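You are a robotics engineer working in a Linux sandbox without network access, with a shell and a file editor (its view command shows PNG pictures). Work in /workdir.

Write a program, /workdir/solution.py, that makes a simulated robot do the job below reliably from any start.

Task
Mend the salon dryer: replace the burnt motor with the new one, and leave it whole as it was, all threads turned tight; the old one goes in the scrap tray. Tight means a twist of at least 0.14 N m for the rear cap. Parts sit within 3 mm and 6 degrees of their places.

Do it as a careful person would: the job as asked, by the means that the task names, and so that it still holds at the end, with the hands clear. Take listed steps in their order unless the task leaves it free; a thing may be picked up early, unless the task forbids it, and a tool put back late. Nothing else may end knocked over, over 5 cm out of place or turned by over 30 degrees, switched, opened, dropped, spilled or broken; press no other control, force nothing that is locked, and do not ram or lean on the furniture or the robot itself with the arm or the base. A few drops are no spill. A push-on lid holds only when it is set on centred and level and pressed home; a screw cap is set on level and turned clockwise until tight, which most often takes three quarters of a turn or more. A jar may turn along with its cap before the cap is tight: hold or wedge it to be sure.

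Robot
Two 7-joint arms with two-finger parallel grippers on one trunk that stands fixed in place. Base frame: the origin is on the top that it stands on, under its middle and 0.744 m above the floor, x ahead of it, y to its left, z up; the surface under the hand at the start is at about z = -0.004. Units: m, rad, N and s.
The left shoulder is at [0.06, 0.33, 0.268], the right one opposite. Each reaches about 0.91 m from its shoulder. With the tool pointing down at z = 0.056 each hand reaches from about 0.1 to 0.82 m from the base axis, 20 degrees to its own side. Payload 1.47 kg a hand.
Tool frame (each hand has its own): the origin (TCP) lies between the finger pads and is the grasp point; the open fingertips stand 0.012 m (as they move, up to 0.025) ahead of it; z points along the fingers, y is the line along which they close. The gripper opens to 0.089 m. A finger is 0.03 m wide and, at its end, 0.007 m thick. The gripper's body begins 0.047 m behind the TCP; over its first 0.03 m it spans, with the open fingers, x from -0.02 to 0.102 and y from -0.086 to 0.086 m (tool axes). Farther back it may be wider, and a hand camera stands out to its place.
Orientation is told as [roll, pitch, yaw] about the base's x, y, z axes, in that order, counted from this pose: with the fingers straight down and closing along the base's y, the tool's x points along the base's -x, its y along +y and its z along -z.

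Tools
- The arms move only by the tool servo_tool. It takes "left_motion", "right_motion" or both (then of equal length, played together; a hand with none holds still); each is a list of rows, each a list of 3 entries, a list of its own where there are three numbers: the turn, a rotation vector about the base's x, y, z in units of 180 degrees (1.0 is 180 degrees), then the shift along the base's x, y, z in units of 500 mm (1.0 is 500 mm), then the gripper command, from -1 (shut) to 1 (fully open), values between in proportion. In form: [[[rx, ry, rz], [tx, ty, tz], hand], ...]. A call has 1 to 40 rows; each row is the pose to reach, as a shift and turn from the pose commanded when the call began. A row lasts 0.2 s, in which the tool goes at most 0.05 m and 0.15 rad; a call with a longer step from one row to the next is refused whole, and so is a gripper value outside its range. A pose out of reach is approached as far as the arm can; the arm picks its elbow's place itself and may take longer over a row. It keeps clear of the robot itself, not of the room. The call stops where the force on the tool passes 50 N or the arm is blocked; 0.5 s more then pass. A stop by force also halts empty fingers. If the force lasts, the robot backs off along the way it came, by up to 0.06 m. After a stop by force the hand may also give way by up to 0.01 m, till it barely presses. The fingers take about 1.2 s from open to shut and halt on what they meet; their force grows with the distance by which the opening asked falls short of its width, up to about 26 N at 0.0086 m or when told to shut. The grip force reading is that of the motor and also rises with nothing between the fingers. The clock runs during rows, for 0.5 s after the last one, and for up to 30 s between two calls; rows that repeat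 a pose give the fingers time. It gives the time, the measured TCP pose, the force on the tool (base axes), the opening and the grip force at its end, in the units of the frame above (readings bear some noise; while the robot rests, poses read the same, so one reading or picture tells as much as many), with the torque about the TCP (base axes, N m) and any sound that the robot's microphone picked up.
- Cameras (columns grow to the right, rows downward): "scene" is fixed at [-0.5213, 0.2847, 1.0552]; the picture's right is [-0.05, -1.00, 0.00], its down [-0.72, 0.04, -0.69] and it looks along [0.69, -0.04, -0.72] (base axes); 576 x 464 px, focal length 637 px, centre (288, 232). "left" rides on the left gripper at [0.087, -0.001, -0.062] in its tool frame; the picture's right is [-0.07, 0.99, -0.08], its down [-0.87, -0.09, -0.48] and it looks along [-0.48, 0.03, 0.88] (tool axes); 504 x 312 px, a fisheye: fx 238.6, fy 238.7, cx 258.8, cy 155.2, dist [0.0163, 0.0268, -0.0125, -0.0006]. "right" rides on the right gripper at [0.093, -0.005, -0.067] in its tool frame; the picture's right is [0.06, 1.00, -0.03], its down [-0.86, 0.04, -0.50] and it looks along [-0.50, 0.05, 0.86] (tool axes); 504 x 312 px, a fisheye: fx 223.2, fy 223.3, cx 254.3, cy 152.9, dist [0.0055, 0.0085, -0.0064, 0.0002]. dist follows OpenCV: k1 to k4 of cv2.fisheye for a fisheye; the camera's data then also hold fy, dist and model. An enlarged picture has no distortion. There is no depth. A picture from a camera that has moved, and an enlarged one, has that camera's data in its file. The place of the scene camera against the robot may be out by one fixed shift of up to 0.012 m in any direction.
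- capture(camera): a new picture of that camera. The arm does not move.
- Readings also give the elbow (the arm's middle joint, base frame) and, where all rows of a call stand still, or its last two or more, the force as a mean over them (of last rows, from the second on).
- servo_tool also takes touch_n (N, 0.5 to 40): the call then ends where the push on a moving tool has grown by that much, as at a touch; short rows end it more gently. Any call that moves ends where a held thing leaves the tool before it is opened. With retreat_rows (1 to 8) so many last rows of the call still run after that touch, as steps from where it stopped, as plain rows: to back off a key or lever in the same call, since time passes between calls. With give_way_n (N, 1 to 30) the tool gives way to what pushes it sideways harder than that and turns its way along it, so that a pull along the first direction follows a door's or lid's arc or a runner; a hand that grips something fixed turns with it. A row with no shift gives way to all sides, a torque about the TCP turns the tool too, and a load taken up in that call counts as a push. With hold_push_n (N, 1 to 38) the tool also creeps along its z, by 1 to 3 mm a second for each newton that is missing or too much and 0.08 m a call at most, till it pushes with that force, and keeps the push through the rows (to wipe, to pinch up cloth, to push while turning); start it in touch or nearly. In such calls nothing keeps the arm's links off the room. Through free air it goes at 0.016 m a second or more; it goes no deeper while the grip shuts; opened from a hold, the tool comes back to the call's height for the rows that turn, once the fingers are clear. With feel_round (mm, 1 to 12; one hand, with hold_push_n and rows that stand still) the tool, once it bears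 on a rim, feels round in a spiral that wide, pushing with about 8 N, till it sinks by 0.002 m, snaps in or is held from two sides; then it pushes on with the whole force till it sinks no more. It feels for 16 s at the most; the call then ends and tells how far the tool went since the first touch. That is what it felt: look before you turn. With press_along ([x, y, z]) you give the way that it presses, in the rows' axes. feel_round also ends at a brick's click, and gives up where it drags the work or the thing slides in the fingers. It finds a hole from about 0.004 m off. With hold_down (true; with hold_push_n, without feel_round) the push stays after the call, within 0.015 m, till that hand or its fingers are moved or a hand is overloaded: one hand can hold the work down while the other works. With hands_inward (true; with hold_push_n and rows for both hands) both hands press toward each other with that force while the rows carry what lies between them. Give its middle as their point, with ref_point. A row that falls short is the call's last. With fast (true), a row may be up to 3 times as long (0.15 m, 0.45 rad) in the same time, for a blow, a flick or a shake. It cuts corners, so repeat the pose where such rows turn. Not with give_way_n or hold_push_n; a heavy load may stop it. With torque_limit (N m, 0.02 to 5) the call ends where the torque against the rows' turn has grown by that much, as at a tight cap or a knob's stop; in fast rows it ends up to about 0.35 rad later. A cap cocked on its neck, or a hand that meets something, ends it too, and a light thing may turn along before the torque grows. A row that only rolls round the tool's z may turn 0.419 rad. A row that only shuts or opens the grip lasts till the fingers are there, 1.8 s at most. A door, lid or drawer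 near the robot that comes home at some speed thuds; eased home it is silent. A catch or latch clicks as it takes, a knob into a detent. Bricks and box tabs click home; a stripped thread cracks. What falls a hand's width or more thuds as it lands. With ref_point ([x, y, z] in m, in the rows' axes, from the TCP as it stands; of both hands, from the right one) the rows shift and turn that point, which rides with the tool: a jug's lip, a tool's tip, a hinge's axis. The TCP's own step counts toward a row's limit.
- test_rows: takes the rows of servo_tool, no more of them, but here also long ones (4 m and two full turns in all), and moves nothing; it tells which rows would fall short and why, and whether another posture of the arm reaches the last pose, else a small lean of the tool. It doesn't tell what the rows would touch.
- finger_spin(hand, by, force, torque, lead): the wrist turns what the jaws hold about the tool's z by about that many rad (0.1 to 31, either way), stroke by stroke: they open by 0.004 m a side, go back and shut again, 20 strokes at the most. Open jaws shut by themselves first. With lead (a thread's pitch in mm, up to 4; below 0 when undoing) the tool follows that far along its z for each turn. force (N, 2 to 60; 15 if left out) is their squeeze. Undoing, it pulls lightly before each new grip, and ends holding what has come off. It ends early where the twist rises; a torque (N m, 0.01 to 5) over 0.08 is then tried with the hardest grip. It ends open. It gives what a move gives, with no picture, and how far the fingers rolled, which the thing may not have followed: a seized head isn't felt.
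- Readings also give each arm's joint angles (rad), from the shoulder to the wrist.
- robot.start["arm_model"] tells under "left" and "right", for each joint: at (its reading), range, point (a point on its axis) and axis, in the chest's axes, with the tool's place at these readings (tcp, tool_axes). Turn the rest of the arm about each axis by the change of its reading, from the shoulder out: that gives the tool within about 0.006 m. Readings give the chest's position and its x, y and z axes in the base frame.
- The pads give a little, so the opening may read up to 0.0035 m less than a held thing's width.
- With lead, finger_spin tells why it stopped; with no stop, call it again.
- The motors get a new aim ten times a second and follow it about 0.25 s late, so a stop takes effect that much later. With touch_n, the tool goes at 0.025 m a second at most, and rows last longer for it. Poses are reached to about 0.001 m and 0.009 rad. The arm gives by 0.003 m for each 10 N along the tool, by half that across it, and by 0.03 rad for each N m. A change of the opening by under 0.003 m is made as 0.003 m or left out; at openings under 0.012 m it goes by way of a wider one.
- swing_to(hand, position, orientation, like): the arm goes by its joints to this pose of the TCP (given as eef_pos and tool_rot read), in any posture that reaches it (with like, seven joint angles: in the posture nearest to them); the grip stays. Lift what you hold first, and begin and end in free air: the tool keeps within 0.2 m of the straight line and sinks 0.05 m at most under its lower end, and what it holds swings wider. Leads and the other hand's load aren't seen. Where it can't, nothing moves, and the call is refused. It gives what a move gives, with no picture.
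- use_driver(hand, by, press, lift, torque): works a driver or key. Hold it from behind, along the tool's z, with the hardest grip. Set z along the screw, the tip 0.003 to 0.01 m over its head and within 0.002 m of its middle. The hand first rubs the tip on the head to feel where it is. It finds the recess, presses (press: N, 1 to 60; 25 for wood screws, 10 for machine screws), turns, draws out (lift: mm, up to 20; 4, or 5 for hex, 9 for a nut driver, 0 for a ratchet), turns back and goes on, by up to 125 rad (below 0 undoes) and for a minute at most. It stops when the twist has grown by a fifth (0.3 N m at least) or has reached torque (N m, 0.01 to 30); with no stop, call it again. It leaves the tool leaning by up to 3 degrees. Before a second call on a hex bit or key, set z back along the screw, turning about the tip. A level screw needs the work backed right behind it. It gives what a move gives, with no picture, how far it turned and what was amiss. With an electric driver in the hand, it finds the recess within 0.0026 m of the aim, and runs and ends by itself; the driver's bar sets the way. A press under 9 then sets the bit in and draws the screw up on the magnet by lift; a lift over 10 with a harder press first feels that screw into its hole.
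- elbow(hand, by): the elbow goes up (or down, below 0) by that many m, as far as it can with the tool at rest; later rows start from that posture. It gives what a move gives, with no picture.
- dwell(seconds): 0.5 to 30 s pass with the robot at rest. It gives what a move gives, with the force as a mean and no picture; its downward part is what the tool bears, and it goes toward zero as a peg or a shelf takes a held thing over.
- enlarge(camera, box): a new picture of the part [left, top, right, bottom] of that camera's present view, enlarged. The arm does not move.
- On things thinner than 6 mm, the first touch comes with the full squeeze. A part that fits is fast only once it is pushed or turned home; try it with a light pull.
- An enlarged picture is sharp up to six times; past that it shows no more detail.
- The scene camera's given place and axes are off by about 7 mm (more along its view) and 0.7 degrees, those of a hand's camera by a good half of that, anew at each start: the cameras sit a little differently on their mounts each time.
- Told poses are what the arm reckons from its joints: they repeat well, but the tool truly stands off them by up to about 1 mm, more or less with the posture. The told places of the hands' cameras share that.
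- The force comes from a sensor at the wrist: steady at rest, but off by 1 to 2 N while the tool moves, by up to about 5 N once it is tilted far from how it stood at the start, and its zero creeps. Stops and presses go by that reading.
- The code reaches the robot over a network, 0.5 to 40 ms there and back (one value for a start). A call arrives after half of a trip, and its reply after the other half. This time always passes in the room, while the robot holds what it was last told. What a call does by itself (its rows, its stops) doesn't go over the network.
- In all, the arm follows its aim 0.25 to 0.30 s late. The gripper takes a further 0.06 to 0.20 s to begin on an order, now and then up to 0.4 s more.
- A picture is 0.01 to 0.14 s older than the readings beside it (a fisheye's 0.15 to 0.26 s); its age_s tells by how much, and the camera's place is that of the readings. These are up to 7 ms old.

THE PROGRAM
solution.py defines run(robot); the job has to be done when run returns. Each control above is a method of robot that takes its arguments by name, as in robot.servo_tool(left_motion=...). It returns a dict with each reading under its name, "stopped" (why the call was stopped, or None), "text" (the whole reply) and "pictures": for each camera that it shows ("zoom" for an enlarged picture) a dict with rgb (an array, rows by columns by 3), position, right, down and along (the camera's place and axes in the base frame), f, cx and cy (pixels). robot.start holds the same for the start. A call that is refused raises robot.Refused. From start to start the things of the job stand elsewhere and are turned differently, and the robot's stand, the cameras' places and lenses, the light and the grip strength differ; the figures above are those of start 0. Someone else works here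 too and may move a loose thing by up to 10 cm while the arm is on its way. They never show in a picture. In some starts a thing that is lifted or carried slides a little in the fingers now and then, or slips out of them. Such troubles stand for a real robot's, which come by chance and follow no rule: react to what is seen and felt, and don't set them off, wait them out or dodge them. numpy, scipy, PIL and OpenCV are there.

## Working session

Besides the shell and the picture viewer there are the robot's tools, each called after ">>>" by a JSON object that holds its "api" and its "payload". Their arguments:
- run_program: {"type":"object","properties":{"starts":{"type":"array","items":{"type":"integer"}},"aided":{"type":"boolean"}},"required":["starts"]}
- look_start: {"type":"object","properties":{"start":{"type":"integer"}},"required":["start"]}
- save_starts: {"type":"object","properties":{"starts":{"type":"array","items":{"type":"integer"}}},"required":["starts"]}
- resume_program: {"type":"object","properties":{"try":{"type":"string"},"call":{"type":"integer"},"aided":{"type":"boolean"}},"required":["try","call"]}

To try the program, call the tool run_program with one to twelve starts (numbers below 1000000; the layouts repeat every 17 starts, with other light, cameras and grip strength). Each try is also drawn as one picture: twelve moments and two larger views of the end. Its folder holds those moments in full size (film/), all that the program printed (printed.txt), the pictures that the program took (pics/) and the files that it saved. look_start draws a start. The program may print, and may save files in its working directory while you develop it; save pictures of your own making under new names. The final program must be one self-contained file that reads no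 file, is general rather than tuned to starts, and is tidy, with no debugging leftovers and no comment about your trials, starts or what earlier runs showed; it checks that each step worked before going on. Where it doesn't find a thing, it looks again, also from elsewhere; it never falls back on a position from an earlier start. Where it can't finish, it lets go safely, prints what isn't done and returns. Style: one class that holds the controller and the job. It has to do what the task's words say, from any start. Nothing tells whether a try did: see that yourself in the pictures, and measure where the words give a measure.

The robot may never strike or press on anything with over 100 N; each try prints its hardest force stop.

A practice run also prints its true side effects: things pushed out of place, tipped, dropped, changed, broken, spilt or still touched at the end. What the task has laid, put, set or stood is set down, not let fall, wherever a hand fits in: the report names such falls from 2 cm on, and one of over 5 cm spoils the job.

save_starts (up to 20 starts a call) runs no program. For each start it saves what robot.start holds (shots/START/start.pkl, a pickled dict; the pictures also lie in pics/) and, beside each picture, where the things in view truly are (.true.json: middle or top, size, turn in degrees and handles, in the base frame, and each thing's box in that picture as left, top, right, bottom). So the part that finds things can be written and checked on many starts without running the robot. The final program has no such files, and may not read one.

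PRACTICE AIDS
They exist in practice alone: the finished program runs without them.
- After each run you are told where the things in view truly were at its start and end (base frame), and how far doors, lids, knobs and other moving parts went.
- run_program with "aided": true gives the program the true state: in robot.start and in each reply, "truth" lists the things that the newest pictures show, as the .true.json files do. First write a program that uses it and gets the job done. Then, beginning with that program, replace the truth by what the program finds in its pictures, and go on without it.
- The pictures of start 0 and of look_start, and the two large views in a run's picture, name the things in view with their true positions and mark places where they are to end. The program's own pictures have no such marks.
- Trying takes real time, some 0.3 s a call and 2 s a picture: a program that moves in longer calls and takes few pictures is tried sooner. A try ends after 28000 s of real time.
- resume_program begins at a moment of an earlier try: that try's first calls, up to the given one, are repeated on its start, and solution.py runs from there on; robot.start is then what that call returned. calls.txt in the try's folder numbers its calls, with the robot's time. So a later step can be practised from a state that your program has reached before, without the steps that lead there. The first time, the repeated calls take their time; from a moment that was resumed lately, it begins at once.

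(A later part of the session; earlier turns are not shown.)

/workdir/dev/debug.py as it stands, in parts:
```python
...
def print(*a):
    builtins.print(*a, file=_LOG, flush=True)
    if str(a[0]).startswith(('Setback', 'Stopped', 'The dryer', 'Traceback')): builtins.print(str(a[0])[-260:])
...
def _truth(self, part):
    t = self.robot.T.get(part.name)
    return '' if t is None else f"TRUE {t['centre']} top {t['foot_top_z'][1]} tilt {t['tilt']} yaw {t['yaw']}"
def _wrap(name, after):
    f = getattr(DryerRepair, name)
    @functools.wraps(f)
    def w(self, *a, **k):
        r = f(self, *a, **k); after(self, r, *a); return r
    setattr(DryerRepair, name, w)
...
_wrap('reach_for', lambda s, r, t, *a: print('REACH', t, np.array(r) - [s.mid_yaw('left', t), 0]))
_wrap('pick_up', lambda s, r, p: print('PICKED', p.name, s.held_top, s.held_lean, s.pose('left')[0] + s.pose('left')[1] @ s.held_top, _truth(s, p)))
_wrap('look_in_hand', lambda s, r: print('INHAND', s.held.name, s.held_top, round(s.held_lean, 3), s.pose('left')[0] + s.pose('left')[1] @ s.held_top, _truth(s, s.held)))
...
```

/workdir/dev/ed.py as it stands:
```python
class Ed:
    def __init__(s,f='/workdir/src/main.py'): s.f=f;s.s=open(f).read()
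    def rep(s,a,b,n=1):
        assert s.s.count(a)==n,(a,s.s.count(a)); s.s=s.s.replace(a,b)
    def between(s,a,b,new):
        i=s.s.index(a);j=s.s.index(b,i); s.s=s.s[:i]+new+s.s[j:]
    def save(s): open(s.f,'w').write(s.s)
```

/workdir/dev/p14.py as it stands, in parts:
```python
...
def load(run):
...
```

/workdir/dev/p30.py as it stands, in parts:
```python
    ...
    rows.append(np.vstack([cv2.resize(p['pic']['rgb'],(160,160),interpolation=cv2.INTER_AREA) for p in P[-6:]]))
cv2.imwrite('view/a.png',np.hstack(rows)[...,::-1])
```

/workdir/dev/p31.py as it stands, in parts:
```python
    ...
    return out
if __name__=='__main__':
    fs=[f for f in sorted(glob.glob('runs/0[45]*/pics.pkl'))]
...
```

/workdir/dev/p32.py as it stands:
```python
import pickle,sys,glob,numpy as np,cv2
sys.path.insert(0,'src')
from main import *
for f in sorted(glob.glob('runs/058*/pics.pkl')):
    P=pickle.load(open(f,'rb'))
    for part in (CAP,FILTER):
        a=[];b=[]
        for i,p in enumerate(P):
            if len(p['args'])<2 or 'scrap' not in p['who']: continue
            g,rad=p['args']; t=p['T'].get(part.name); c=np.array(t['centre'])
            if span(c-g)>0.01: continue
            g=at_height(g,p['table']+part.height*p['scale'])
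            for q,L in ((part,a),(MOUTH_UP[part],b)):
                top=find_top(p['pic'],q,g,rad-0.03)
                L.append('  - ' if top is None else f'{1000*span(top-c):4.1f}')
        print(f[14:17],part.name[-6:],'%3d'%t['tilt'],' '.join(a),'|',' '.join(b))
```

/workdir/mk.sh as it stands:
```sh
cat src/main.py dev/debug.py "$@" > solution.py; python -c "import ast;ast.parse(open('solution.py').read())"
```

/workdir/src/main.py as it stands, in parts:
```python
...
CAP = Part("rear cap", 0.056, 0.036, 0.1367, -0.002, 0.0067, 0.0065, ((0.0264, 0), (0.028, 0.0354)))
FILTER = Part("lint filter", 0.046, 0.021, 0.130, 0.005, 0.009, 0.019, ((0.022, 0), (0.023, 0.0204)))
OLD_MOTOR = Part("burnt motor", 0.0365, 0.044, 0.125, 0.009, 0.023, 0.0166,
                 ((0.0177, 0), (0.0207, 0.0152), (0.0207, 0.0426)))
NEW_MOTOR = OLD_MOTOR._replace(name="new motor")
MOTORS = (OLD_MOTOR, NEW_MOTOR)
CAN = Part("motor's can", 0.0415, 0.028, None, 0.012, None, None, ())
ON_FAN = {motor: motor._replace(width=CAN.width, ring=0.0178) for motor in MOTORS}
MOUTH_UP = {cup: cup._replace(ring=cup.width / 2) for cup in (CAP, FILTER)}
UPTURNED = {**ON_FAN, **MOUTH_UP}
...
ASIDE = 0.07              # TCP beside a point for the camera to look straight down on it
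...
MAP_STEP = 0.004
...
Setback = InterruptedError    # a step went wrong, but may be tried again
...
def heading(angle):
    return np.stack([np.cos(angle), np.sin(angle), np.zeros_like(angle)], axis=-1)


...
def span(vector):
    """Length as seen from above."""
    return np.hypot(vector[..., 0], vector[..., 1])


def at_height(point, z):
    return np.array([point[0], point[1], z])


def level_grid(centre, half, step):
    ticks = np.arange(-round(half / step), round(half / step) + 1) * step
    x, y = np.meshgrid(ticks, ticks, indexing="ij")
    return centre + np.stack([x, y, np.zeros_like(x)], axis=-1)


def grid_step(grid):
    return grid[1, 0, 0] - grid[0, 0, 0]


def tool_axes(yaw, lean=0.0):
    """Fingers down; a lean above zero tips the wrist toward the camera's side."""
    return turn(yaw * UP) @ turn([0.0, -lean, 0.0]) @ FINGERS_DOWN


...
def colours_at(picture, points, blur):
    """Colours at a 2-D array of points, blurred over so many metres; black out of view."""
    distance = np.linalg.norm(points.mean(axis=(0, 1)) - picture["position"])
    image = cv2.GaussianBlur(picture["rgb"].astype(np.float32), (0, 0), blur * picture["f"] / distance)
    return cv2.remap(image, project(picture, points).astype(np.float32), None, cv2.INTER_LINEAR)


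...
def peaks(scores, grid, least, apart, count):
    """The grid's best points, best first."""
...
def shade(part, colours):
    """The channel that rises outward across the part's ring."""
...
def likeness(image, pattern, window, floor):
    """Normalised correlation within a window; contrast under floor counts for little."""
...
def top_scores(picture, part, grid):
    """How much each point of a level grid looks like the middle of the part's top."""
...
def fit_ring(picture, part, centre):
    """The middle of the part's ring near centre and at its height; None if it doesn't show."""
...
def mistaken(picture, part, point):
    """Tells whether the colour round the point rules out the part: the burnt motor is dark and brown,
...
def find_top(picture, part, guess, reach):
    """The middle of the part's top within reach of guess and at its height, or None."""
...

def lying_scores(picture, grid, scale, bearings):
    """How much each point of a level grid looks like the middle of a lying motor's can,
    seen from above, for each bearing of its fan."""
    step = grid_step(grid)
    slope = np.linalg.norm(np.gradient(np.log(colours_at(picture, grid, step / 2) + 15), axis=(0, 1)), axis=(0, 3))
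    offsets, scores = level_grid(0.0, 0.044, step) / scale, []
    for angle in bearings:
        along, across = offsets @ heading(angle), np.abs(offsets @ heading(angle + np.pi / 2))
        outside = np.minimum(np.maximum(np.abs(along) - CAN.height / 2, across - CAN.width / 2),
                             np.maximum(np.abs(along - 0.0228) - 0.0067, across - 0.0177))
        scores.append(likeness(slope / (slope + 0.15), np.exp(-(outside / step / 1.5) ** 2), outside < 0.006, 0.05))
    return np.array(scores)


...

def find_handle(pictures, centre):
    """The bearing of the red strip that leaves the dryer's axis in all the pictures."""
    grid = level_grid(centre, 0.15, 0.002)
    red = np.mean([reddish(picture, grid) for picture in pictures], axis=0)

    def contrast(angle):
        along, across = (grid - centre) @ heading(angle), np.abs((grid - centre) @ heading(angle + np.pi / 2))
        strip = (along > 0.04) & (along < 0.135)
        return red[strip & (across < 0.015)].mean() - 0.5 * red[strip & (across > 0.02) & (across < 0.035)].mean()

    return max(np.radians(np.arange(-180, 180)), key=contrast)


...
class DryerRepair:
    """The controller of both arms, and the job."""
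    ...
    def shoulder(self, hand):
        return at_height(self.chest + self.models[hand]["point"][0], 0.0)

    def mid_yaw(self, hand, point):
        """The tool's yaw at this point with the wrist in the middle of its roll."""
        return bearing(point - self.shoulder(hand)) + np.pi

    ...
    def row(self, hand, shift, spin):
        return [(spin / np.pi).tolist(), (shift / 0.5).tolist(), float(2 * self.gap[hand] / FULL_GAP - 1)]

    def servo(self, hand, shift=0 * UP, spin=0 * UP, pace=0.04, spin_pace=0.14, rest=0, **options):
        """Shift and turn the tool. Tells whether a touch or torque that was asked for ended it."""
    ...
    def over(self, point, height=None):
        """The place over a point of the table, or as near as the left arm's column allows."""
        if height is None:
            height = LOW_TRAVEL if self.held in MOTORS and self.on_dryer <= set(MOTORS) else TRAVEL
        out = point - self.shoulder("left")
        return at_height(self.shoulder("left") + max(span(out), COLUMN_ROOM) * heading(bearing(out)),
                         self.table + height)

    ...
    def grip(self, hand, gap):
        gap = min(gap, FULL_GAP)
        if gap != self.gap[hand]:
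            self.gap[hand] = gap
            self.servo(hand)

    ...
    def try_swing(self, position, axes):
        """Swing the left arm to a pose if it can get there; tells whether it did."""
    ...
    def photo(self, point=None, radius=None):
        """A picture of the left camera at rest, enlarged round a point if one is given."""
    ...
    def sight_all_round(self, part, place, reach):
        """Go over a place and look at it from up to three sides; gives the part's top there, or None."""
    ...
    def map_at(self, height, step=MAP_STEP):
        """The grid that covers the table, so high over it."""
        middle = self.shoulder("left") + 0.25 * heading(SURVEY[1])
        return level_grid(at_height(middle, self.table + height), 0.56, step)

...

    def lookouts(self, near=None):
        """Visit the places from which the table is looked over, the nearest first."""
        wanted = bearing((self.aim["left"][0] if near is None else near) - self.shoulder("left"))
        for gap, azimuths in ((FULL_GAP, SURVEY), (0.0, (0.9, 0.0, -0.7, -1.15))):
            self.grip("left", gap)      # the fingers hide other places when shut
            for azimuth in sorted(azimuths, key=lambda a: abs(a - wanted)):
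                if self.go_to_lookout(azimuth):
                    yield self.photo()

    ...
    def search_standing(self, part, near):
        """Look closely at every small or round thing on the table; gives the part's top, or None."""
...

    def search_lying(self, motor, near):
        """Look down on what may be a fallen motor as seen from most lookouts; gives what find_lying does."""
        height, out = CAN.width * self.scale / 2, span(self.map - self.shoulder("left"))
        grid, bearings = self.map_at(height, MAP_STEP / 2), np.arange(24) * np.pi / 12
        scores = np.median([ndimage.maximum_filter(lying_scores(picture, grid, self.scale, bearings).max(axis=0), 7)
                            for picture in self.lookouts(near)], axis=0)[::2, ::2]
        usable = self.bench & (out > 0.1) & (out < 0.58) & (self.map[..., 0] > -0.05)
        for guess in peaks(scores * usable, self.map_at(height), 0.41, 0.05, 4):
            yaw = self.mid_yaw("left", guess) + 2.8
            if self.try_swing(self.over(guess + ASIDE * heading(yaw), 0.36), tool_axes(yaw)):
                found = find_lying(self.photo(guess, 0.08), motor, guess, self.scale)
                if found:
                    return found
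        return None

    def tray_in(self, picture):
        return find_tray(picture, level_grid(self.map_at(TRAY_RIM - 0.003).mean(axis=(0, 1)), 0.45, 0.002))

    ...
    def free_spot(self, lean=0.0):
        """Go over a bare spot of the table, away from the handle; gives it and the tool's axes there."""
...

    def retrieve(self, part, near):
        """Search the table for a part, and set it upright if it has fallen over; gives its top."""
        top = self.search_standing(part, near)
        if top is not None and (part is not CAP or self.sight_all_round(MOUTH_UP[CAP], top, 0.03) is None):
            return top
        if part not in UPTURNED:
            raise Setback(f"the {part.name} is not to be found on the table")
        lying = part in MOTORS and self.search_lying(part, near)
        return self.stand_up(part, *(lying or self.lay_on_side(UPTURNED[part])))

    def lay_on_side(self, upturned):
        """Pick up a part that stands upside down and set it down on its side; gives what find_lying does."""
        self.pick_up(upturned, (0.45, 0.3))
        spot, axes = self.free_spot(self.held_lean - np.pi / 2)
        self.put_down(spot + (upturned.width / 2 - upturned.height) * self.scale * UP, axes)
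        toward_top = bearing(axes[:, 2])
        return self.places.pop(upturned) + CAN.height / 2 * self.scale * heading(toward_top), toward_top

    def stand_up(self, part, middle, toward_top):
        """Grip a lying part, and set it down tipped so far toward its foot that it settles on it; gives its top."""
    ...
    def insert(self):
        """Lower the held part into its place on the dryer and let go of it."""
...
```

```bash
cd /workdir && cat > dev/p33.py <<'EOF'
import pickle,sys,glob,numpy as np,cv2
sys.path.insert(0,'src')
import main
from main import *
last={}
_ls=main.least_squares
def ls(*a,**k):
    last['f']=_ls(*a,**k); return last['f']
main.least_squares=ls
ims=[]
for f in sorted(glob.glob('runs/058*/pics.pkl')):
    P=pickle.load(open(f,'rb'))
    for part in (CAP,FILTER):
        a=[];row=[];bl=[]
        for i,p in enumerate(P):
            if len(p['args'])<2 or 'scrap' not in p['who']: continue
            g,rad=p['args']; t=p['T'].get(part.name); c=np.array(t['centre'])
            if span(c-g)>0.01: continue
            g=at_height(g,p['table']+part.height*p['scale']); q=MOUTH_UP[part]
            grid=level_grid(g,0.045,0.0007); s=(top_scores(p['pic'],q,grid)*(span(grid-g)<0.02)); pk=grid[np.unravel_index(s.argmax(),s.shape)]
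            fit_ring(p['pic'],q,pk); ft=last['f']
            a.append(f"{s.max():.2f}/{1000*span(pk-g):2.0f}/{np.mean(abs(ft.fun)<0.0004):.1f}/{1000*(ft.x[2]-q.ring):4.1f}")
            row.append(colours_at(p['pic'],grid,0.0001))
            bl.append(shade(FILTER,colours_at(p['pic'],level_grid(g,0.003,0.001),0.001)).mean())
        if t['tilt']>170: print(f[14:17],part.name[-3:],' '.join(a)); ims.append(np.hstack(row))
        if part is FILTER: print('      blue',t['tilt'],np.round([min(bl),max(bl)],2))
cv2.imwrite('view/a.png',np.vstack(ims)[...,::-1].astype(np.uint8))
EOF
python dev/p33.py
```

```text
153 cap 0.37/ 0/0.7/-0.6 0.50/ 2/0.9/ 0.6 0.40/ 1/0.8/ 0.6 0.42/ 2/0.9/ 0.6 0.33/ 1/0.6/-1.5 0.44/ 2/0.6/ 0.7 0.72/ 1/1.0/ 0.5 0.37/ 1/0.9/-1.5 0.40/ 0/1.0/-1.7 0.56/ 2/1.0/ 0.4
153 ter 0.49/ 1/1.0/ 0.6 0.58/ 1/0.9/ 0.6 0.56/ 1/1.0/ 0.4 0.53/ 2/1.0/ 0.6 0.46/ 1/1.0/ 0.5 0.59/ 1/1.0/ 0.4 0.62/ 1/0.9/ 0.5 0.43/ 1/1.0/ 0.6 0.21/ 1/0.7/-2.2 0.55/ 2/1.0/ 0.2
      blue 180 [0.17 0.61]
154 cap 0.29/ 6/0.7/-0.1 0.25/ 8/0.4/-1.1 0.39/ 4/0.5/ 1.6 0.24/20/0.4/-0.6 0.35/ 3/0.8/-1.9 0.50/ 4/1.0/-0.8 0.33/ 6/0.5/ 1.0 0.34/ 2/0.7/-1.9 0.29/ 1/0.7/-1.7 0.44/ 1/0.7/-1.0
      blue 0 [-0.31 -0.05]
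      blue 0 [0.01 0.03]
156 cap 0.43/ 1/1.0/-0.6 0.47/ 2/1.0/-0.7 0.51/ 1/1.0/-0.8 0.52/ 1/1.0/-0.6 0.43/ 1/1.0/-0.7 0.57/ 2/1.0/-0.8 0.60/ 3/1.0/-0.9 0.50/ 1/1.0/-0.6 0.41/ 2/0.9/-0.7 0.57/ 2/1.0/-0.8
156 ter 0.31/ 0/1.0/-0.4 0.39/ 1/1.0/-0.5 0.57/ 1/1.0/-0.6 0.35/ 1/1.0/-0.4 0.47/ 0/1.0/-0.5 0.60/ 1/1.0/-0.7 0.60/ 3/1.0/-0.5 0.49/ 1/1.0/-0.5 0.34/ 0/1.0/-0.5 0.53/ 1/1.0/-0.8
      blue 180 [0.23 0.54]
157 cap 0.33/ 4/0.7/-1.0 0.35/ 3/1.0/-2.0 0.45/ 3/1.0/ 0.1 0.31/ 4/0.6/-1.8 0.39/ 3/0.7/-1.1 0.51/ 3/1.0/ 0.1 0.46/ 2/0.8/-1.1 0.39/ 1/0.7/-2.0 0.35/ 1/0.9/-1.9 0.50/ 1/0.5/-1.2
      blue 0 [-0.26 -0.06]
158 ter 0.28/ 5/0.5/-2.1 0.42/ 0/1.0/ 0.6 0.37/ 5/0.7/ 0.9 0.30/ 6/0.2/-0.0 0.31/ 6/0.3/-0.9 0.41/ 1/1.0/ 0.9 0.61/ 1/1.0/ 0.3 0.28/ 2/0.9/ 0.6 0.35/ 2/0.8/-0.1 0.51/ 1/1.0/ 0.3
      blue 180 [0.17 0.54]
      blue 0 [0.02 0.05]
160 ter 0.35/ 1/1.0/ 0.6 0.43/ 1/1.0/ 0.6 0.54/ 1/1.0/ 0.5 0.30/ 1/1.0/ 0.6 0.49/ 1/1.0/ 0.5 0.55/ 2/1.0/ 0.5 0.55/ 1/1.0/ 0.6 0.28/ 1/1.0/ 0.6 0.19/ 6/0.5/-2.2 0.35/ 1/0.7/-0.9
      blue 180 [0.15 0.5 ]
161 cap 0.52/ 1/1.0/-0.9 0.49/ 2/1.0/-1.0 0.51/ 1/1.0/-1.0 0.50/ 1/1.0/-0.9 0.45/ 1/1.0/-0.9 0.56/ 2/1.0/-1.0 0.65/ 3/1.0/-1.1 0.53/ 1/1.0/-0.9 0.42/ 1/1.0/-1.1 0.54/ 2/1.0/-1.0
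161 ter 0.37/ 2/1.0/-0.7 0.46/ 1/1.0/-0.7 0.52/ 3/1.0/-0.9 0.29/ 2/1.0/-0.6 0.50/ 3/1.0/-0.8 0.52/ 4/1.0/-0.9 0.55/ 2/1.0/-0.9 0.42/ 2/1.0/-0.7 0.28/ 2/1.0/-0.6 0.35/ 2/0.8/-2.2
      blue 180 [0.22 0.51]
162 cap 0.42/ 3/1.0/ 0.9 0.36/ 1/0.7/-0.2 0.66/ 3/1.0/ 0.9 0.34/ 2/0.6/-0.1 0.52/ 3/1.0/ 0.9 0.72/ 3/1.0/ 0.9 0.52/ 1/0.6/-0.9 0.39/ 1/0.6/ 1.0 0.45/ 2/0.7/ 0.8 0.58/ 1/1.0/ 0.7
      blue 0 [0.06 0.08]
      blue 0 [0.01 0.04]
      blue 0 [-0.07 -0.05]
```

View /workdir/view/a.png

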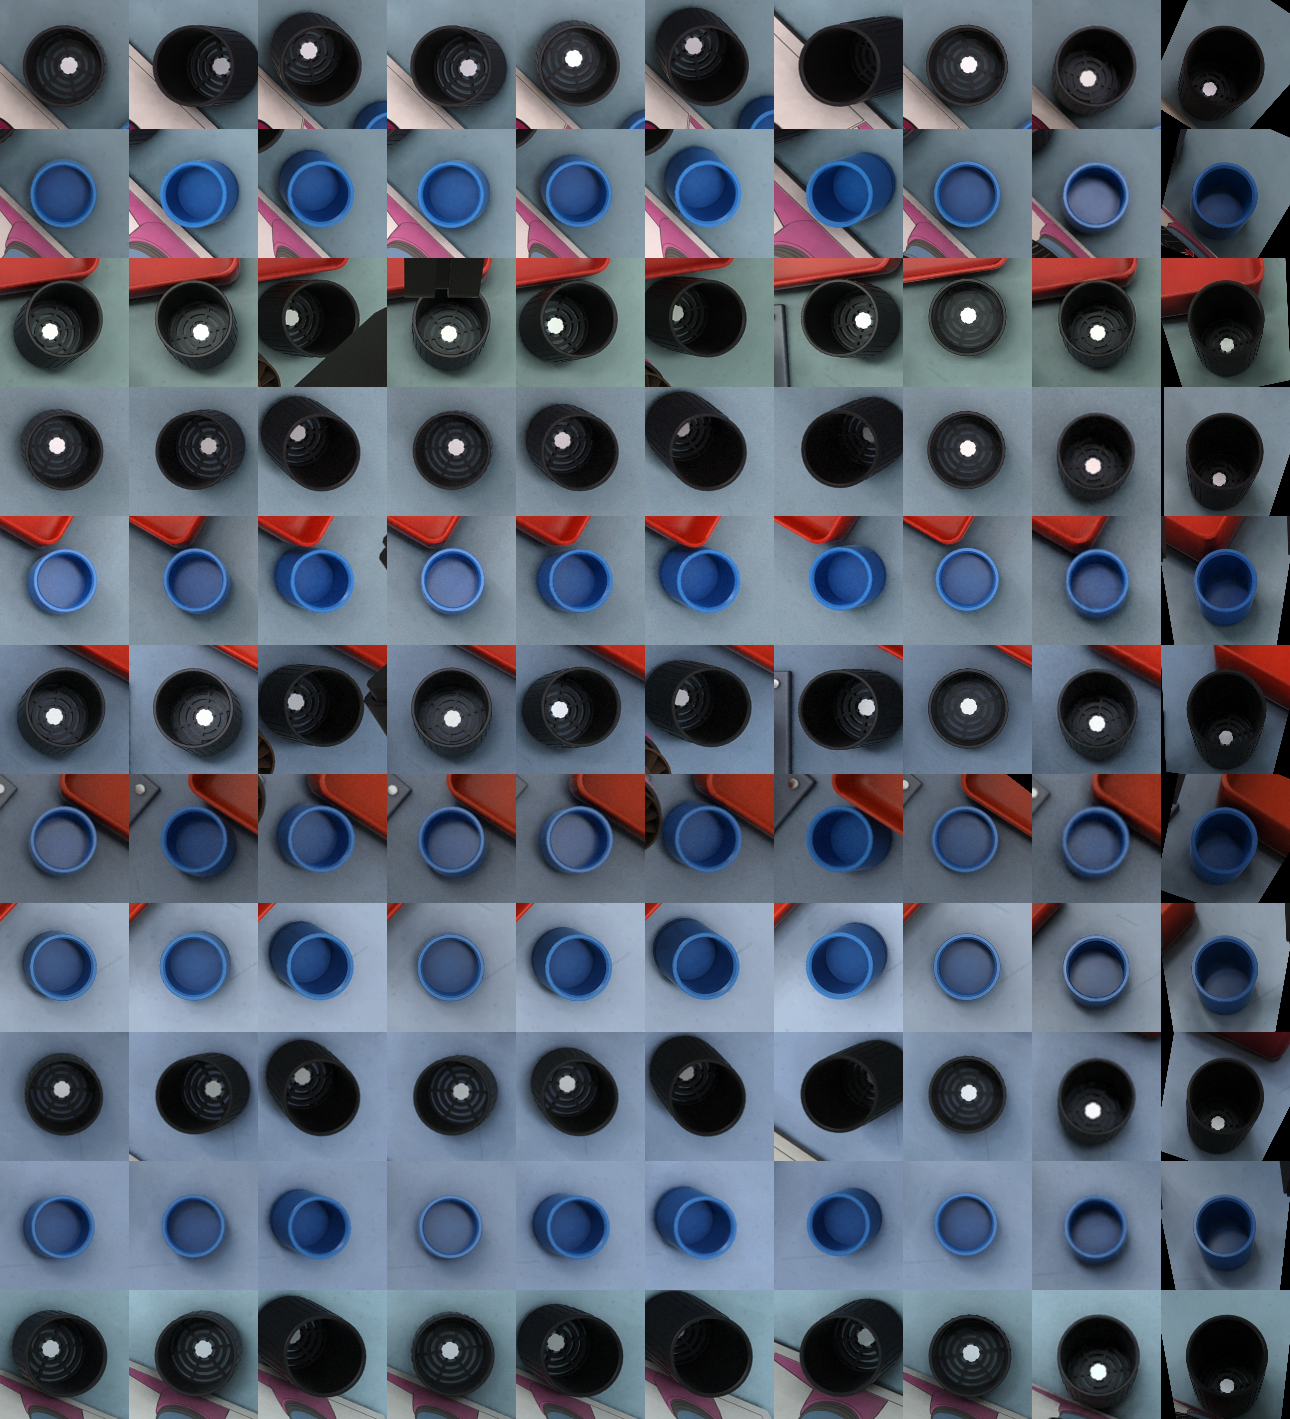

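```bash
cd /workdir && cat > dev/p34.py <<'EOF'
import pickle,sys,glob,numpy as np,cv2,collections
sys.path.insert(0,'src')
from main import *
from multiprocessing import Pool
def job(f):
    out=[]
    try: P=pickle.load(open(f,'rb'))
    except Exception as e: return out
    for i,p in enumerate(P):
        if len(p['args'])<2: continue
        g,rad=p['args']; who='<'.join(p['who'][::-1]); t=p['T'].get('lint filter')
        if '058_' in f and 'scrap' in who:
            if t is None or span(np.array(t['centre'])-g)>0.01: continue
            g=at_height(g,p['table']+FILTER.height*p['scale']); reach=0.03; tilt=t['tilt']
        else:
            h=g[2]-p['table']; tilt=0; reach=min(rad-0.03,0.03)
            if p['held'][0] or not (abs(h-FILTER.seat*p['scale'])<0.001 or abs(h-FILTER.height*p['scale'])<0.001): continue
        top=find_top(p['pic'],FILTER,g,reach)
        if top is None and tilt>170: top=g; who='x<notfound'
        if top is None: continue
        sp=heading(np.arange(16)*np.pi/8)[None]
        out.append((f,i,who,tilt,[colours_at(p['pic'],top+r*sp,0.001).mean((0,1)) for r in (0.003,0.019,0.0207)],top_scores(p['pic'],FILTER,level_grid(top,0.03,0.0007))[38:49,38:49].max()))
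    return out
if __name__=='__main__':
    fs=[f for f in sorted(glob.glob('runs/0[345]*/pics.pkl'))]
    with Pool(2) as pool: O=sum(pool.map(job,fs),[])
    for name,fn in {'blue':lambda o:shade(FILTER,o[4][0]),'ratio':lambda o:shade(FILTER,o[4][0])/shade(FILTER,o[4][2]),'red19':lambda o:o[4][0][0]/o[4][1][0],'red':lambda o:o[4][0][0]/o[4][2][0],'score':lambda o:o[5]}.items():
        g=collections.defaultdict(list)
        for o in O: g[('DOWN' if o[3]>170 else 'up')+' '+o[2].split('<')[1][:12]].append(fn(o))
        print(name)
        for k,v in sorted(g.items()): print('  ',k,len(v),np.round(np.percentile(v,[0,2,50,98,100]),2))
EOF
python dev/p34.py
```

```text
blue
   DOWN attempt 8 [0.15 0.16 0.24 0.32 0.33]
   DOWN notfound 42 [0.17 0.2  0.38 0.55 0.61]
   up  20 [-0.35 -0.34 -0.21 -0.12 -0.11]
   up attempt 49 [-0.07 -0.07  0.03  0.08  0.08]
   up follow_dryer 23 [-0.06 -0.04  0.02  0.1   0.11]
   up look_down_on 56 [-0.03 -0.02  0.02  0.09  0.1 ]
   up pick_up 160 [-0.08 -0.05  0.01  0.08  0.09]
   up retrieve 22 [-0.23 -0.15  0.02  0.07  0.07]
   up search_part 5 [0.   0.   0.01 0.03 0.03]
   up search_stand 2 [0.   0.   0.03 0.05 0.05]
   up sight_all_ro 23 [-0.07 -0.05  0.02  0.08  0.08]
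ratio
   DOWN attempt 8 [0.47 0.47 0.59 0.71 0.71]
   DOWN notfound 42 [0.58 0.62 0.93 1.47 1.59]
   up  20 [-29.8  -21.56  -1.25  13.49  13.9 ]
   up attempt 49 [-0.3  -0.3   0.07  0.24  0.26]
   up follow_dryer 23 [-0.2  -0.14  0.05  0.23  0.24]
   up look_down_on 56 [-0.1  -0.07  0.06  0.2   0.21]
   up pick_up 160 [-0.33 -0.27  0.02  0.19  0.26]
   up retrieve 22 [-0.09 -0.06  0.06  7.4  12.63]
   up search_part 5 [0.   0.01 0.05 0.08 0.08]
   up search_stand 2 [0.01 0.01 0.07 0.14 0.14]
   up sight_all_ro 23 [-0.25 -0.17  0.05  0.18  0.18]
red19
   DOWN attempt 8 [1.72 1.77 2.2  2.51 2.51]
   DOWN notfound 42 [0.26 0.3  1.14 1.79 1.83]
   up  20 [0.45 0.54 1.05 1.35 1.35]
   up attempt 49 [0.98 1.03 1.3  2.01 2.05]
   up follow_dryer 23 [1.13 1.13 1.41 1.76 1.76]
   up look_down_on 56 [1.05 1.06 1.3  1.84 2.  ]
   up pick_up 160 [1.09 1.11 1.42 1.89 2.07]
   up retrieve 22 [1.15 1.15 1.42 1.69 1.73]
   up search_part 5 [1.22 1.22 1.34 1.72 1.73]
   up search_stand 2 [1.29 1.31 1.76 2.21 2.23]
   up sight_all_ro 23 [1.14 1.14 1.57 1.78 1.8 ]
red
   DOWN attempt 8 [1.23 1.24 1.46 2.4  2.46]
   DOWN notfound 42 [0.16 0.2  0.77 1.27 1.33]
   up  20 [0.38 0.42 0.74 1.08 1.1 ]
   up attempt 49 [0.99 1.1  2.28 2.68 2.74]
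   up follow_dryer 23 [1.65 1.65 1.83 2.05 2.06]
   up look_down_on 56 [1.57 1.6  1.81 2.22 2.32]
   up pick_up 160 [1.43 1.55 1.89 2.5  2.87]
   up retrieve 22 [1.51 1.51 1.81 2.16 2.21]
   up search_part 5 [1.71 1.71 2.   2.22 2.23]
   up search_stand 2 [1.8  1.82 2.09 2.36 2.37]
   up sight_all_ro 23 [1.67 1.71 1.87 2.03 2.07]
score
   DOWN attempt 8 [0.43 0.44 0.49 0.55 0.55]
   DOWN notfound 42 [-0.28 -0.23  0.19  0.51  0.55]
   up  20 [0.43 0.43 0.47 0.58 0.59]
   up attempt 49 [0.46 0.51 0.81 0.84 0.84]
   up follow_dryer 23 [0.71 0.71 0.77 0.82 0.83]
   up look_down_on 56 [0.69 0.7  0.78 0.84 0.84]
   up pick_up 160 [0.57 0.62 0.72 0.82 0.84]
   up retrieve 22 [0.5  0.58 0.77 0.82 0.82]
   up search_part 5 [0.71 0.72 0.76 0.82 0.83]
   up search_stand 2 [0.76 0.76 0.77 0.77 0.77]
   up sight_all_ro 23 [0.7  0.7  0.77 0.83 0.83]
```

```bash
cd /workdir && python - <<'EOF'
import sys; sys.path.insert(0,'dev')
from ed import Ed
e=Ed()
e.rep('''    window = max(0.022, part.ring + 0.002)
''','''    window = max(0.022, part.ring + (0.008 if part in MOUTH_UP.values() else 0.002))
''')
e.between('def mistaken(','def find_top(','''def mistaken(picture, part, point):
    """Tells whether the colours round the point rule out that the part stands there, that way up."""
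    middle, rim = (colours_at(picture, point + radius * heading(np.arange(16) * np.pi / 8)[None], 0.001)
                   for radius in (0.003, part.ring + 0.0014))
    if part is FILTER:                  # a grey mesh in a blue frame, but all blue from inside
        return max(shade(part, middle).mean(), 0.04) > 0.4 * shade(part, rim).mean()
    if part is MOUTH_UP[CAP]:           # its bright badge lies deep, and shows off the middle
        return middle.min() > rim.mean()
    red, green, blue = (rim if part in ON_FAN.values() else middle).mean(axis=(0, 1))
    burnt = red > 1.35 * blue * (green / 100) ** 0.25       # dark and brown, not bright and grey
    return part.name == (NEW_MOTOR if burnt else OLD_MOTOR).name


''')
e.rep("grid = level_grid(guess, reach + 0.028, 0.0007)","grid = level_grid(guess, reach + 0.03, 0.0007)")
e.save()
EOF
python dev/p32.py; sed -i 's/(0.003,0.019,0.0207)/(0.003,0.019,0.0204)/' dev/p34.py; python dev/p34.py | sed -n 12,22p
```

```text
153 ar cap 180  3.3 19.4 13.5 12.0  6.3 17.0   -   1.0 11.5   -  |   -   1.1  1.5  1.3  2.7  1.4  1.2   -   1.6  1.6
153 filter 180   -    -    -    -    -    -    -    -    -    -  |  1.1  0.8  1.5  1.0  1.4  1.2  1.0  0.7  1.1  1.5
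154 ar cap 176 11.9  8.6 22.0  8.1 17.6 24.0 17.3  4.9  7.3   -  |   -    -    -    -   2.7  3.1   -    -   2.5  2.6
154 filter   0   -    -    -    -    -    -    -    -    -    -  |   -    -    -    -    -    -    -    -    -    - 
155 ar cap   0  1.2  1.3  1.3  1.0  1.5  1.7  1.4  0.5  0.6  0.6 |   -    -    -    -    -    -    -    -    -    - 
155 filter   0  0.7  0.8  1.0  0.5  1.0  1.3  0.7  0.3  0.4  0.2 |   -    -    -    -    -    -    -    -    -    - 
156 ar cap 180  6.6 11.2   -   4.5 14.7   -    -   2.1 10.3   -  |  0.3  0.9  1.1  0.6  0.8  1.3  2.1   -   0.6  0.6
156 filter 180   -    -    -    -    -    -    -    -    -    -  |  0.4  1.3  0.5  0.9  0.2  0.8  2.3  0.9  0.8  0.2
157 ar cap 178  8.5  9.6 19.2  6.5 14.6   -  19.6  2.2  9.9   -  |  1.0  0.9  2.2  1.3  1.6  2.1   -    -   0.7   - 
157 filter   0   -    -    -    -    -    -    -    -    -    -  |   -    -    -    -    -    -    -    -    -    - 
158 ar cap   0  1.8  1.5  1.9  1.7  2.1  1.9  1.1  2.5  1.7  1.8 |   -    -    -    -    -    -    -    -    -    - 
158 filter 180   -    -    -    -    -    -    -    -    -    -  |   -   0.9  1.0  0.9   -   1.1  0.9  1.9   -   1.1
159 ar cap   0  0.8  1.1  1.1  1.2  0.8  1.2  1.3  2.7  1.6  1.7 |   -    -    -    -    -    -    -    -    -    - 
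159 filter   0  0.7  0.9  1.5  0.8  1.0  1.7  1.0  2.5  1.1  1.2 |   -    -    -    -    -    -    -    -    -    - 
160 ar cap   0  0.7  0.7  1.2  0.5  0.8  1.8  1.1  0.8  0.3  0.2 |   -    -    -    -    -    -    -    -    -    - 
160 filter 180   -    -    -    -    -    -    -    -    -    -  |  1.0  0.5  1.9  0.6  1.5  2.7  1.4  0.5   -   0.7
161 ar cap 180  5.3 14.8 19.4  7.6 12.7 22.8   -   2.7 10.2   -  |  0.3  0.9  1.1  0.5  0.9  1.9  1.7   -   0.4   - 
161 filter 180   -    -    -    -    -    -    -    -    -    -  |  1.7  0.5  2.8  1.2  2.3  3.6  0.7  1.5  1.2   - 
162 ar cap 180 10.4  8.0   -   3.0 18.9   -    -   2.8 12.3   -  |  1.4   -   2.0  1.4  1.5  1.7  2.3   -   1.8  1.4
162 filter   0  1.8  1.7  3.3  1.7  2.2  3.1  1.9  1.6  1.8  1.5 |   -    -    -    -    -    -    -    -    -    - 
164 ar cap  90   -    -    -    -    -    -    -    -    -    -  |   -    -    -    -    -    -    -    -    -    - 
164 filter   0  0.6  0.6  0.9  0.4  0.7  0.8  1.8  0.4  0.4  0.3 |   -    -    -    -    -    -    -    -    -    - 
165 ar cap   0  1.3  0.3  2.5  1.1  1.9  2.5  0.2  0.9  0.6  0.5 |   -    -   6.1   -   5.6  6.2   -    -    -    - 
165 filter   0  1.4  0.8  2.0   -   1.9  2.0  0.8  0.9  0.8  1.0 |   -    -    -    -    -    -    -    -    -    - 
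ratio
   DOWN notfound 50 [0.51 0.57 0.89 1.39 1.55]
   up  1 [-1.47 -1.47 -1.47 -1.47 -1.47]
   up attempt 49 [-0.3  -0.29  0.07  0.23  0.25]
   up follow_dryer 23 [-0.22 -0.14  0.05  0.23  0.25]
   up look_down_on 56 [-0.11 -0.07  0.06  0.19  0.21]
   up pick_up 160 [-0.36 -0.29  0.02  0.21  0.28]
   up retrieve 21 [-0.09 -0.07  0.06  0.18  0.18]
   up search_part 5 [0.   0.01 0.05 0.09 0.09]
   up search_stand 2 [0.01 0.01 0.08 0.14 0.15]
   up sight_all_ro 23 [-0.27 -0.19  0.05  0.18  0.19]
```

```bash
cd /workdir && cat > dev/x_cups2.py <<'EOF'

DONE = set()
_pa = DryerRepair.put_aside
def put_aside(s, lean=0.0):
    p = s.held
    if p not in (CAP, FILTER) or p in DONE: return _pa(s, lean)
    DONE.add(p); rng = np.random.default_rng(int(s.axis[0] * 1e7) + len(p.name))
    spot, axes = s.free_spot()
    tilt = rng.uniform(0.5, 0.9)
    s.servo('left', spin=tilt * s.aim['left'][1][:, 1])
    s.grip('left', p.width + 0.008); s.robot.dwell(seconds=4); s.grip('left', 0.0)
    s.servo('left', spin=-tilt * s.aim['left'][1][:, 1]); s.photo()
    t = s.robot.T[p.name]; d = np.array(t['centre']) - spot
    builtins.print(f"DROP {p.name} -> moved {span(d):.3f} tilt {t['tilt']}")
    raise Setback('let go')
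DryerRepair.put_aside = put_aside
_wrap('lay_on_side', lambda s, r, p: print('LAID', r, _truth(s, p)))
EOF
sh mk.sh dev/x_cups2.py
```

```text
(no output)
```

>>> {"api": "run_program", "payload": {"starts": [153,155,156,158,161,165], "aided": true}}

```text
start 153: the program ran to its end; ended at 2553 s after 3528 calls; force stops 0; side effects: none; picture: runs/059_start153/film.png
truly, at the start (base frame, m): new motor middle [0.321, 0.059, 0.018], turned -73.0 degrees; lint filter middle [0.247, 0.111, 0.117], turned -133.0 degrees; rear cap middle [0.247, 0.111, 0.116], turned -46.0 degrees; scrap top [0.235, 0.308, 0.0], turned -78.0 degrees; leaflet middle [0.495, 0.006, 0.139], turned -134.0 degrees; salon dryer middle [0.192, 0.053, 0.054], turned -133.0 degrees; scrap tray middle [0.235, 0.308, 0.009], turned -78.0 degrees
truly, at the end (base frame, m): new motor middle [0.247, 0.11, 0.1], turned -26.0 degrees; lint filter middle [0.339, 0.224, 0.019], turned -44.0 degrees; rear cap middle [0.289, 0.206, 0.014], turned 177.0 degrees; burnt motor middle [0.247, 0.305, 0.022], turned 169.0 degrees; scrap top [0.235, 0.308, 0.0], turned -78.0 degrees; scrap tray middle [0.235, 0.308, 0.009], turned -78.0 degrees; salon dryer middle [0.191, 0.053, 0.054], turned -134.0 degrees
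DROP rear cap -> moved 0.089 tilt 180
Setback: let go
DROP lint filter -> moved 0.061 tilt 90
Setback: let go
Setback: the lint filter is not to be found on the table
Setback: the lint filter is not where it was seen
Setback: the lint filter is not to be found on the table
Setback: the lint filter is not where it was seen
Setback: the lint filter is not to be found on the table
Setback: the lint filter is not to be found on the table
Setback: the lint filter is not where it was seen
Setback: the lint filter is not where it was seen
Stopped: the lint filter is not where it was seen. Not done: fit the lint filter; screw the rear cap tight; look over the work.

start 155: the program ran to its end; ended at 528 s after 405 calls; force stops 0; side effects: hd filter is still touched; picture: runs/059_start155/film.png
truly, at the start (base frame, m): new motor middle [0.233, 0.208, 0.02], turned -109.0 degrees; lint filter middle [0.322, 0.18, 0.12], turned -93.0 degrees; rear cap middle [0.322, 0.18, 0.118], turned -93.0 degrees; scrap top [0.24, 0.346, 0.001], turned -43.0 degrees; leaflet middle [0.56, 0.103, 0.133], turned -102.0 degrees; salon dryer middle [0.317, 0.099, 0.055], turned -93.0 degrees; scrap tray middle [0.24, 0.346, 0.011], turned -43.0 degrees
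truly, at the end (base frame, m): new motor middle [0.323, 0.18, 0.102], turned 149.0 degrees; lint filter middle [0.304, 0.402, 0.198], turned -5.0 degrees; rear cap middle [0.374, 0.302, 0.016], turned -44.0 degrees; burnt motor middle [0.249, 0.339, 0.024], turned -107.0 degrees; scrap top [0.239, 0.346, 0.001], turned -44.0 degrees; scrap tray middle [0.239, 0.346, 0.011], turned -44.0 degrees; salon dryer middle [0.318, 0.099, 0.055], turned -93.0 degrees; leaflet middle [0.56, 0.103, 0.133], turned -102.0 degrees
DROP rear cap -> moved 0.026 tilt 180
Setback: let go
DROP lint filter -> moved 0.077 tilt 180
Setback: let go
 (0.45, 0.3))
    ~~~~~~~~~~~~^^^^^^^^^^^^^^^^^^^^^^^
  File "solution.py", line 1257, in w
    r = f(self, *a, **k); after(self, r, *a); return r
                          ~~~~~^^^^^^^^^^^^^
TypeError: <lambda>() takes 3 positional arguments but 4 were given

start 156: the program ran to its end; ended at 540 s after 415 calls; force stops 0; side effects: hd filter is still touched; picture: runs/059_start156/film.png
truly, at the start (base frame, m): new motor middle [0.226, 0.195, 0.014], turned 29.0 degrees; lint filter middle [0.356, 0.145, 0.109], turned -128.0 degrees; rear cap middle [0.356, 0.145, 0.108], turned -10.0 degrees; scrap top [0.274, 0.311, -0.003], turned -120.0 degrees; leaflet middle [0.514, -0.002, 0.131], turned -139.0 degrees; salon dryer middle [0.309, 0.085, 0.048], turned -128.0 degrees; scrap tray middle [0.274, 0.311, 0.005], turned -120.0 degrees
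truly, at the end (base frame, m): new motor middle [0.356, 0.144, 0.092], turned 178.0 degrees; lint filter middle [0.418, 0.256, 0.192], turned 73.0 degrees; rear cap middle [0.338, 0.26, 0.01], turned -171.0 degrees; burnt motor middle [0.278, 0.314, 0.018], turned -60.0 degrees; scrap top [0.274, 0.311, -0.003], turned -120.0 degrees; salon dryer middle [0.308, 0.085, 0.048], turned -129.0 degrees; scrap tray middle [0.274, 0.311, 0.005], turned -120.0 degrees; leaflet middle [0.514, -0.002, 0.131], turned -139.0 degrees
DROP rear cap -> moved 0.097 tilt 180
Setback: let go
DROP lint filter -> moved 0.016 tilt 180
Setback: let go
 (0.45, 0.3))
    ~~~~~~~~~~~~^^^^^^^^^^^^^^^^^^^^^^^
  File "solution.py", line 1257, in w
    r = f(self, *a, **k); after(self, r, *a); return r
                          ~~~~~^^^^^^^^^^^^^
TypeError: <lambda>() takes 3 positional arguments but 4 were given

start 158: the program ran to its end; ended at 2228 s after 2823 calls; force stops 0; side effects: none; picture: runs/059_start158/film.png
truly, at the start (base frame, m): new motor middle [0.076, 0.135, 0.017], turned -68.0 degrees; lint filter middle [0.292, 0.141, 0.117], turned -130.0 degrees; rear cap middle [0.292, 0.141, 0.116], turned -12.0 degrees; scrap top [0.272, 0.315, -0.001], turned -123.0 degrees; leaflet middle [0.474, 0.039, 0.133], turned -143.0 degrees; salon dryer middle [0.24, 0.08, 0.053], turned -130.0 degrees; scrap tray middle [0.272, 0.315, 0.008], turned -123.0 degrees
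truly, at the end (base frame, m): new motor middle [0.291, 0.14, 0.099], turned 64.0 degrees; lint filter middle [0.433, 0.307, 0.019], turned 89.0 degrees; rear cap middle [0.407, 0.206, 0.013], turned -36.0 degrees; burnt motor middle [0.28, 0.312, 0.021], turned -72.0 degrees; scrap top [0.272, 0.315, -0.001], turned -123.0 degrees; salon dryer middle [0.239, 0.08, 0.053], turned -130.0 degrees; leaflet middle [0.474, 0.039, 0.133], turned -143.0 degrees
DROP rear cap -> moved 0.024 tilt 0
Setback: let go
DROP lint filter -> moved 0.006 tilt 90
Setback: let go
Setback: the lint filter is not where it was seen
Setback: the lint filter is not where it was seen
Setback: the lint filter is not where it was seen
Setback: the lint filter is not where it was seen
Setback: the lint filter is not where it was seen
Setback: the lint filter is not where it was seen
Setback: the lint filter is not where it was seen
Setback: the lint filter is not to be found on the table
Stopped: the lint filter is not to be found on the table. Not done: fit the lint filter; screw the rear cap tight; look over the work.

start 161: the program ran to its end; ended at 499 s after 287 calls; force stops 0; side effects: hd cap is still touched; picture: runs/059_start161/film.png
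truly, at the start (base frame, m): new motor middle [0.197, 0.164, 0.017], turned -65.0 degrees; lint filter middle [0.314, 0.082, 0.111], turned -133.0 degrees; rear cap middle [0.314, 0.082, 0.11], turned -133.0 degrees; scrap top [0.389, 0.249, 0.0], turned -116.0 degrees; leaflet middle [0.541, -0.043, 0.133], turned -124.0 degrees; salon dryer middle [0.262, 0.027, 0.051], turned -133.0 degrees; scrap tray middle [0.389, 0.249, 0.009], turned -116.0 degrees
truly, at the end (base frame, m): lint filter middle [0.314, 0.081, 0.112], turned -133.0 degrees; rear cap middle [0.497, 0.209, 0.196], turned -92.0 degrees; burnt motor middle [0.387, 0.248, 0.022], turned -169.0 degrees; scrap top [0.386, 0.25, 0.0], turned -115.0 degrees; scrap tray middle [0.386, 0.25, 0.009], turned -115.0 degrees; leaflet middle [0.541, -0.043, 0.133], turned -124.0 degrees; salon dryer middle [0.261, 0.027, 0.051], turned -134.0 degrees
DROP rear cap -> moved 0.049 tilt 179
Setback: let go
Setback: the left hand fell short
 (0.45, 0.3))
    ~~~~~~~~~~~~^^^^^^^^^^^^^^^^^^^^^^^
  File "solution.py", line 1257, in w
    r = f(self, *a, **k); after(self, r, *a); return r
                          ~~~~~^^^^^^^^^^^^^
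TypeError: <lambda>() takes 3 positional arguments but 4 were given

start 165: the program ran to its end; ended at 1370 s after 1463 calls; force stops 0; side effects: none; picture: runs/059_start165/film.png
truly, at the start (base frame, m): new motor middle [0.277, 0.29, 0.017], turned -131.0 degrees; lint filter middle [0.363, 0.139, 0.111], turned -130.0 degrees; rear cap middle [0.363, 0.139, 0.109], turned -130.0 degrees; scrap top [0.475, 0.294, 0.0], turned -129.0 degrees; salon dryer middle [0.315, 0.081, 0.05], turned -130.0 degrees; leaflet middle [0.553, -0.046, 0.137], turned -131.0 degrees; scrap tray middle [0.475, 0.294, 0.008], turned -129.0 degrees
truly, at the end (base frame, m): 
DROP rear cap -> moved 0.210 tilt 90
Setback: let go
DROP lint filter -> moved 0.072 tilt 132
Setback: let go
Setback: the lint filter is not where it was seen
Setback: the lint filter is not where it was seen
Setback: the lint filter is not where it was seen
Setback: the lint filter is not where it was seen
Setback: the lint filter is not where it was seen
Setback: the lint filter is not where it was seen
Setback: the lint filter is not where it was seen
Setback: the lint filter is not where it was seen
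Stopped: the lint filter is not where it was seen. Not done: fit the lint filter; screw the rear cap tight; look over the work.
```

```bash
cd /workdir && sed -i "s/_wrap('pick_up', lambda s, r, p: /_wrap('pick_up', lambda s, r, p, *a: /" dev/debug.py && python - <<'EOF'
import sys; sys.path.insert(0,'dev')
from ed import Ed
e=Ed()
e.between('def lying_scores(','def find_handle(','''def lying_scores(picture, part, grid, scale, bearings):
    """How much each point of a level grid looks like the middle of the lying part (of a motor: its can),
    seen from above, for each bearing of its top."""
    step = grid_step(grid)
    colours, offsets = colours_at(picture, grid, step / 2), level_grid(0.0, 0.044, step) / scale
    slope = np.linalg.norm(np.gradient(np.log(colours + 15), axis=(0, 1)), axis=(0, 3))
    body = CAN if part in MOTORS else part

    def scores(angle):
        along, across = offsets @ heading(angle), np.abs(offsets @ heading(angle + np.pi / 2))
        outside = np.maximum(np.abs(along) - body.height / 2, across - body.width / 2)
        if part not in MOTORS:
            return likeness(shade(MOUTH_UP[part], colours), 1.0 * (outside > 0), outside < 0.008, 0.05).clip(0) ** 2
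        outside = np.minimum(outside, np.maximum(np.abs(along - 0.0228) - 0.0067, across - 0.0177))     # its fan
        return likeness(slope / (slope + 0.15), np.exp(-(outside / step / 1.5) ** 2), outside < 0.006, 0.05)

    return np.array([scores(angle) for angle in bearings])


def find_lying(picture, part, guess, scale):
    """The middle of a lying part near guess and the bearing of its top, or None.
    Of a cap or filter, the bearing may be that of either end."""
    grid, bearings = level_grid(guess, 0.07, 0.001), np.radians(np.arange(0, 360, 3))
    scores = lying_scores(picture, part, grid, scale, bearings) * (span(grid - guess) < 0.026)
    way, row, column = np.unravel_index(scores.argmax(), scores.shape)
    turned_round = scores[way - len(bearings) // 2].max()
    doubtful = part in MOTORS and (scores.max() < turned_round + 0.06 or mistaken(picture, part, grid[row, column]))
    return None if doubtful or scores.max() < 0.47 else (grid[row, column], bearings[way])


''')
e.between('    def search_lying(','    def tray_in(','''    def search_lying(self, part, near):
        """Look down on what may be the part on its side as seen from most lookouts; gives what find_lying does."""
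        height, out = UPTURNED[part].width * self.scale / 2, span(self.map - self.shoulder("left"))
        grid, bearings = self.map_at(height, MAP_STEP / 2), np.arange(24) * np.pi / 12
        views = [lying_scores(picture, part, grid, self.scale, bearings).max(axis=0) for picture in self.lookouts(near)]
        scores = np.median(ndimage.maximum_filter(views, (1, 7, 7)), axis=0)[::2, ::2]
        usable = self.bench & (out > 0.1) & (out < 0.58) & (self.map[..., 0] > -0.05)
        for guess in peaks(scores * usable, self.map_at(height), 0.41, 0.05, 4):
            yaw = self.mid_yaw("left", guess) + 2.8
            if self.try_swing(self.over(guess + ASIDE * heading(yaw), 0.36), tool_axes(yaw)):
                found = find_lying(self.photo(guess, 0.08), part, guess, self.scale)
                if found:
                    return found
        return None

''')
e.between('    def retrieve(','    def lay_on_side(','''    def retrieve(self, part, near):
        """Search the table for a part, and set it upright if it has fallen over; gives its top."""
        top = self.search_standing(part, near)
        if top is None and part in UPTURNED.values():
            raise Setback(f"the {part.name} is not to be found on the table")
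        if top is None:
            lying = self.search_lying(part, near)
            top = lying and self.stand_up(part, *lying)
        if top is None or (part is CAP and self.sight_all_round(MOUTH_UP[CAP], top, 0.05) is not None):
            top = self.stand_up(part, *self.lay_on_side(UPTURNED[part]))
        return top

''')
e.save()
EOF
cat > dev/p35.py <<'EOF'
import pickle,sys,glob,numpy as np,cv2
sys.path.insert(0,'src')
from main import *
for f in sorted(glob.glob('runs/058*/pics.pkl'))+['runs/059_start153/pics.pkl','runs/059_start158/pics.pkl','runs/059_start165/pics.pkl']:
    P=pickle.load(open(f,'rb'))
    L=[p for p in P if p['who'][-1]=='lookouts'][-7:]
    for part in (CAP,FILTER):
        p=P[-1]; t=p['T'][part.name]; c=at_height(t['centre'],p['table']+part.width/2*p['scale'])
        if t['tilt']<5: continue
        grid=level_grid(at_height([0.3,0.25],c[2]),0.45,0.002)
        v=[lying_scores(q['pic'],part,grid,p['scale'],np.arange(12)*np.pi/12).max(0) for q in L]
        s=np.median(ndimage.maximum_filter(v,(1,7,7)),axis=0)
        down=[q for q in P if len(q['args'])==2 and q['args'][1]==0.08 and span(q['args'][0]-c)<0.01]
        d=[round(float(lying_scores(q['pic'],part,level_grid(c,0.07,0.001),p['scale'],np.arange(30)*np.pi/30)[:,45:-45,45:-45].max()),2) for q in down]
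        print(f[5:17],part.name,t['tilt'],'at',round(s[span(grid-c)<0.015].max(),2),'else',round(s[span(grid-c)>0.05].max(),2),d)
EOF
python dev/p35.py; du -sh runs; df -h . | tail -1
```

```text
058_start153 rear cap 180 at 0.46 else 0.41 [0.27]
058_start153 lint filter 180 at 0.34 else 0.25 [0.3]
058_start154 rear cap 176 at 0.43 else 0.51 [0.24]
058_start156 rear cap 180 at 0.51 else 0.39 [0.27]
058_start156 lint filter 180 at 0.33 else 0.27 [0.3]
058_start157 rear cap 178 at 0.41 else 0.48 [0.23]
058_start158 lint filter 180 at 0.3 else 0.21 [0.27]
058_start160 lint filter 180 at 0.33 else 0.23 [0.27]
058_start161 rear cap 180 at 0.47 else 0.54 [0.29]
058_start161 lint filter 180 at 0.33 else 0.33 [0.28]
058_start162 rear cap 180 at 0.49 else 0.41 [0.3]
058_start164 rear cap 90 at 0.47 else 0.38 [0.74]
059_start153 rear cap 180 at 0.36 else 0.63 []
059_start153 lint filter 90 at 0.63 else 0.42 []
059_start158 lint filter 90 at 0.68 else 0.5 []
059_start165 rear cap 90 at 0.7 else 0.58 []
059_start165 lint filter 132 at 0.15 else 0.39 []
20G	runs
/dev/vda        252G   22G   61G  26% /
```

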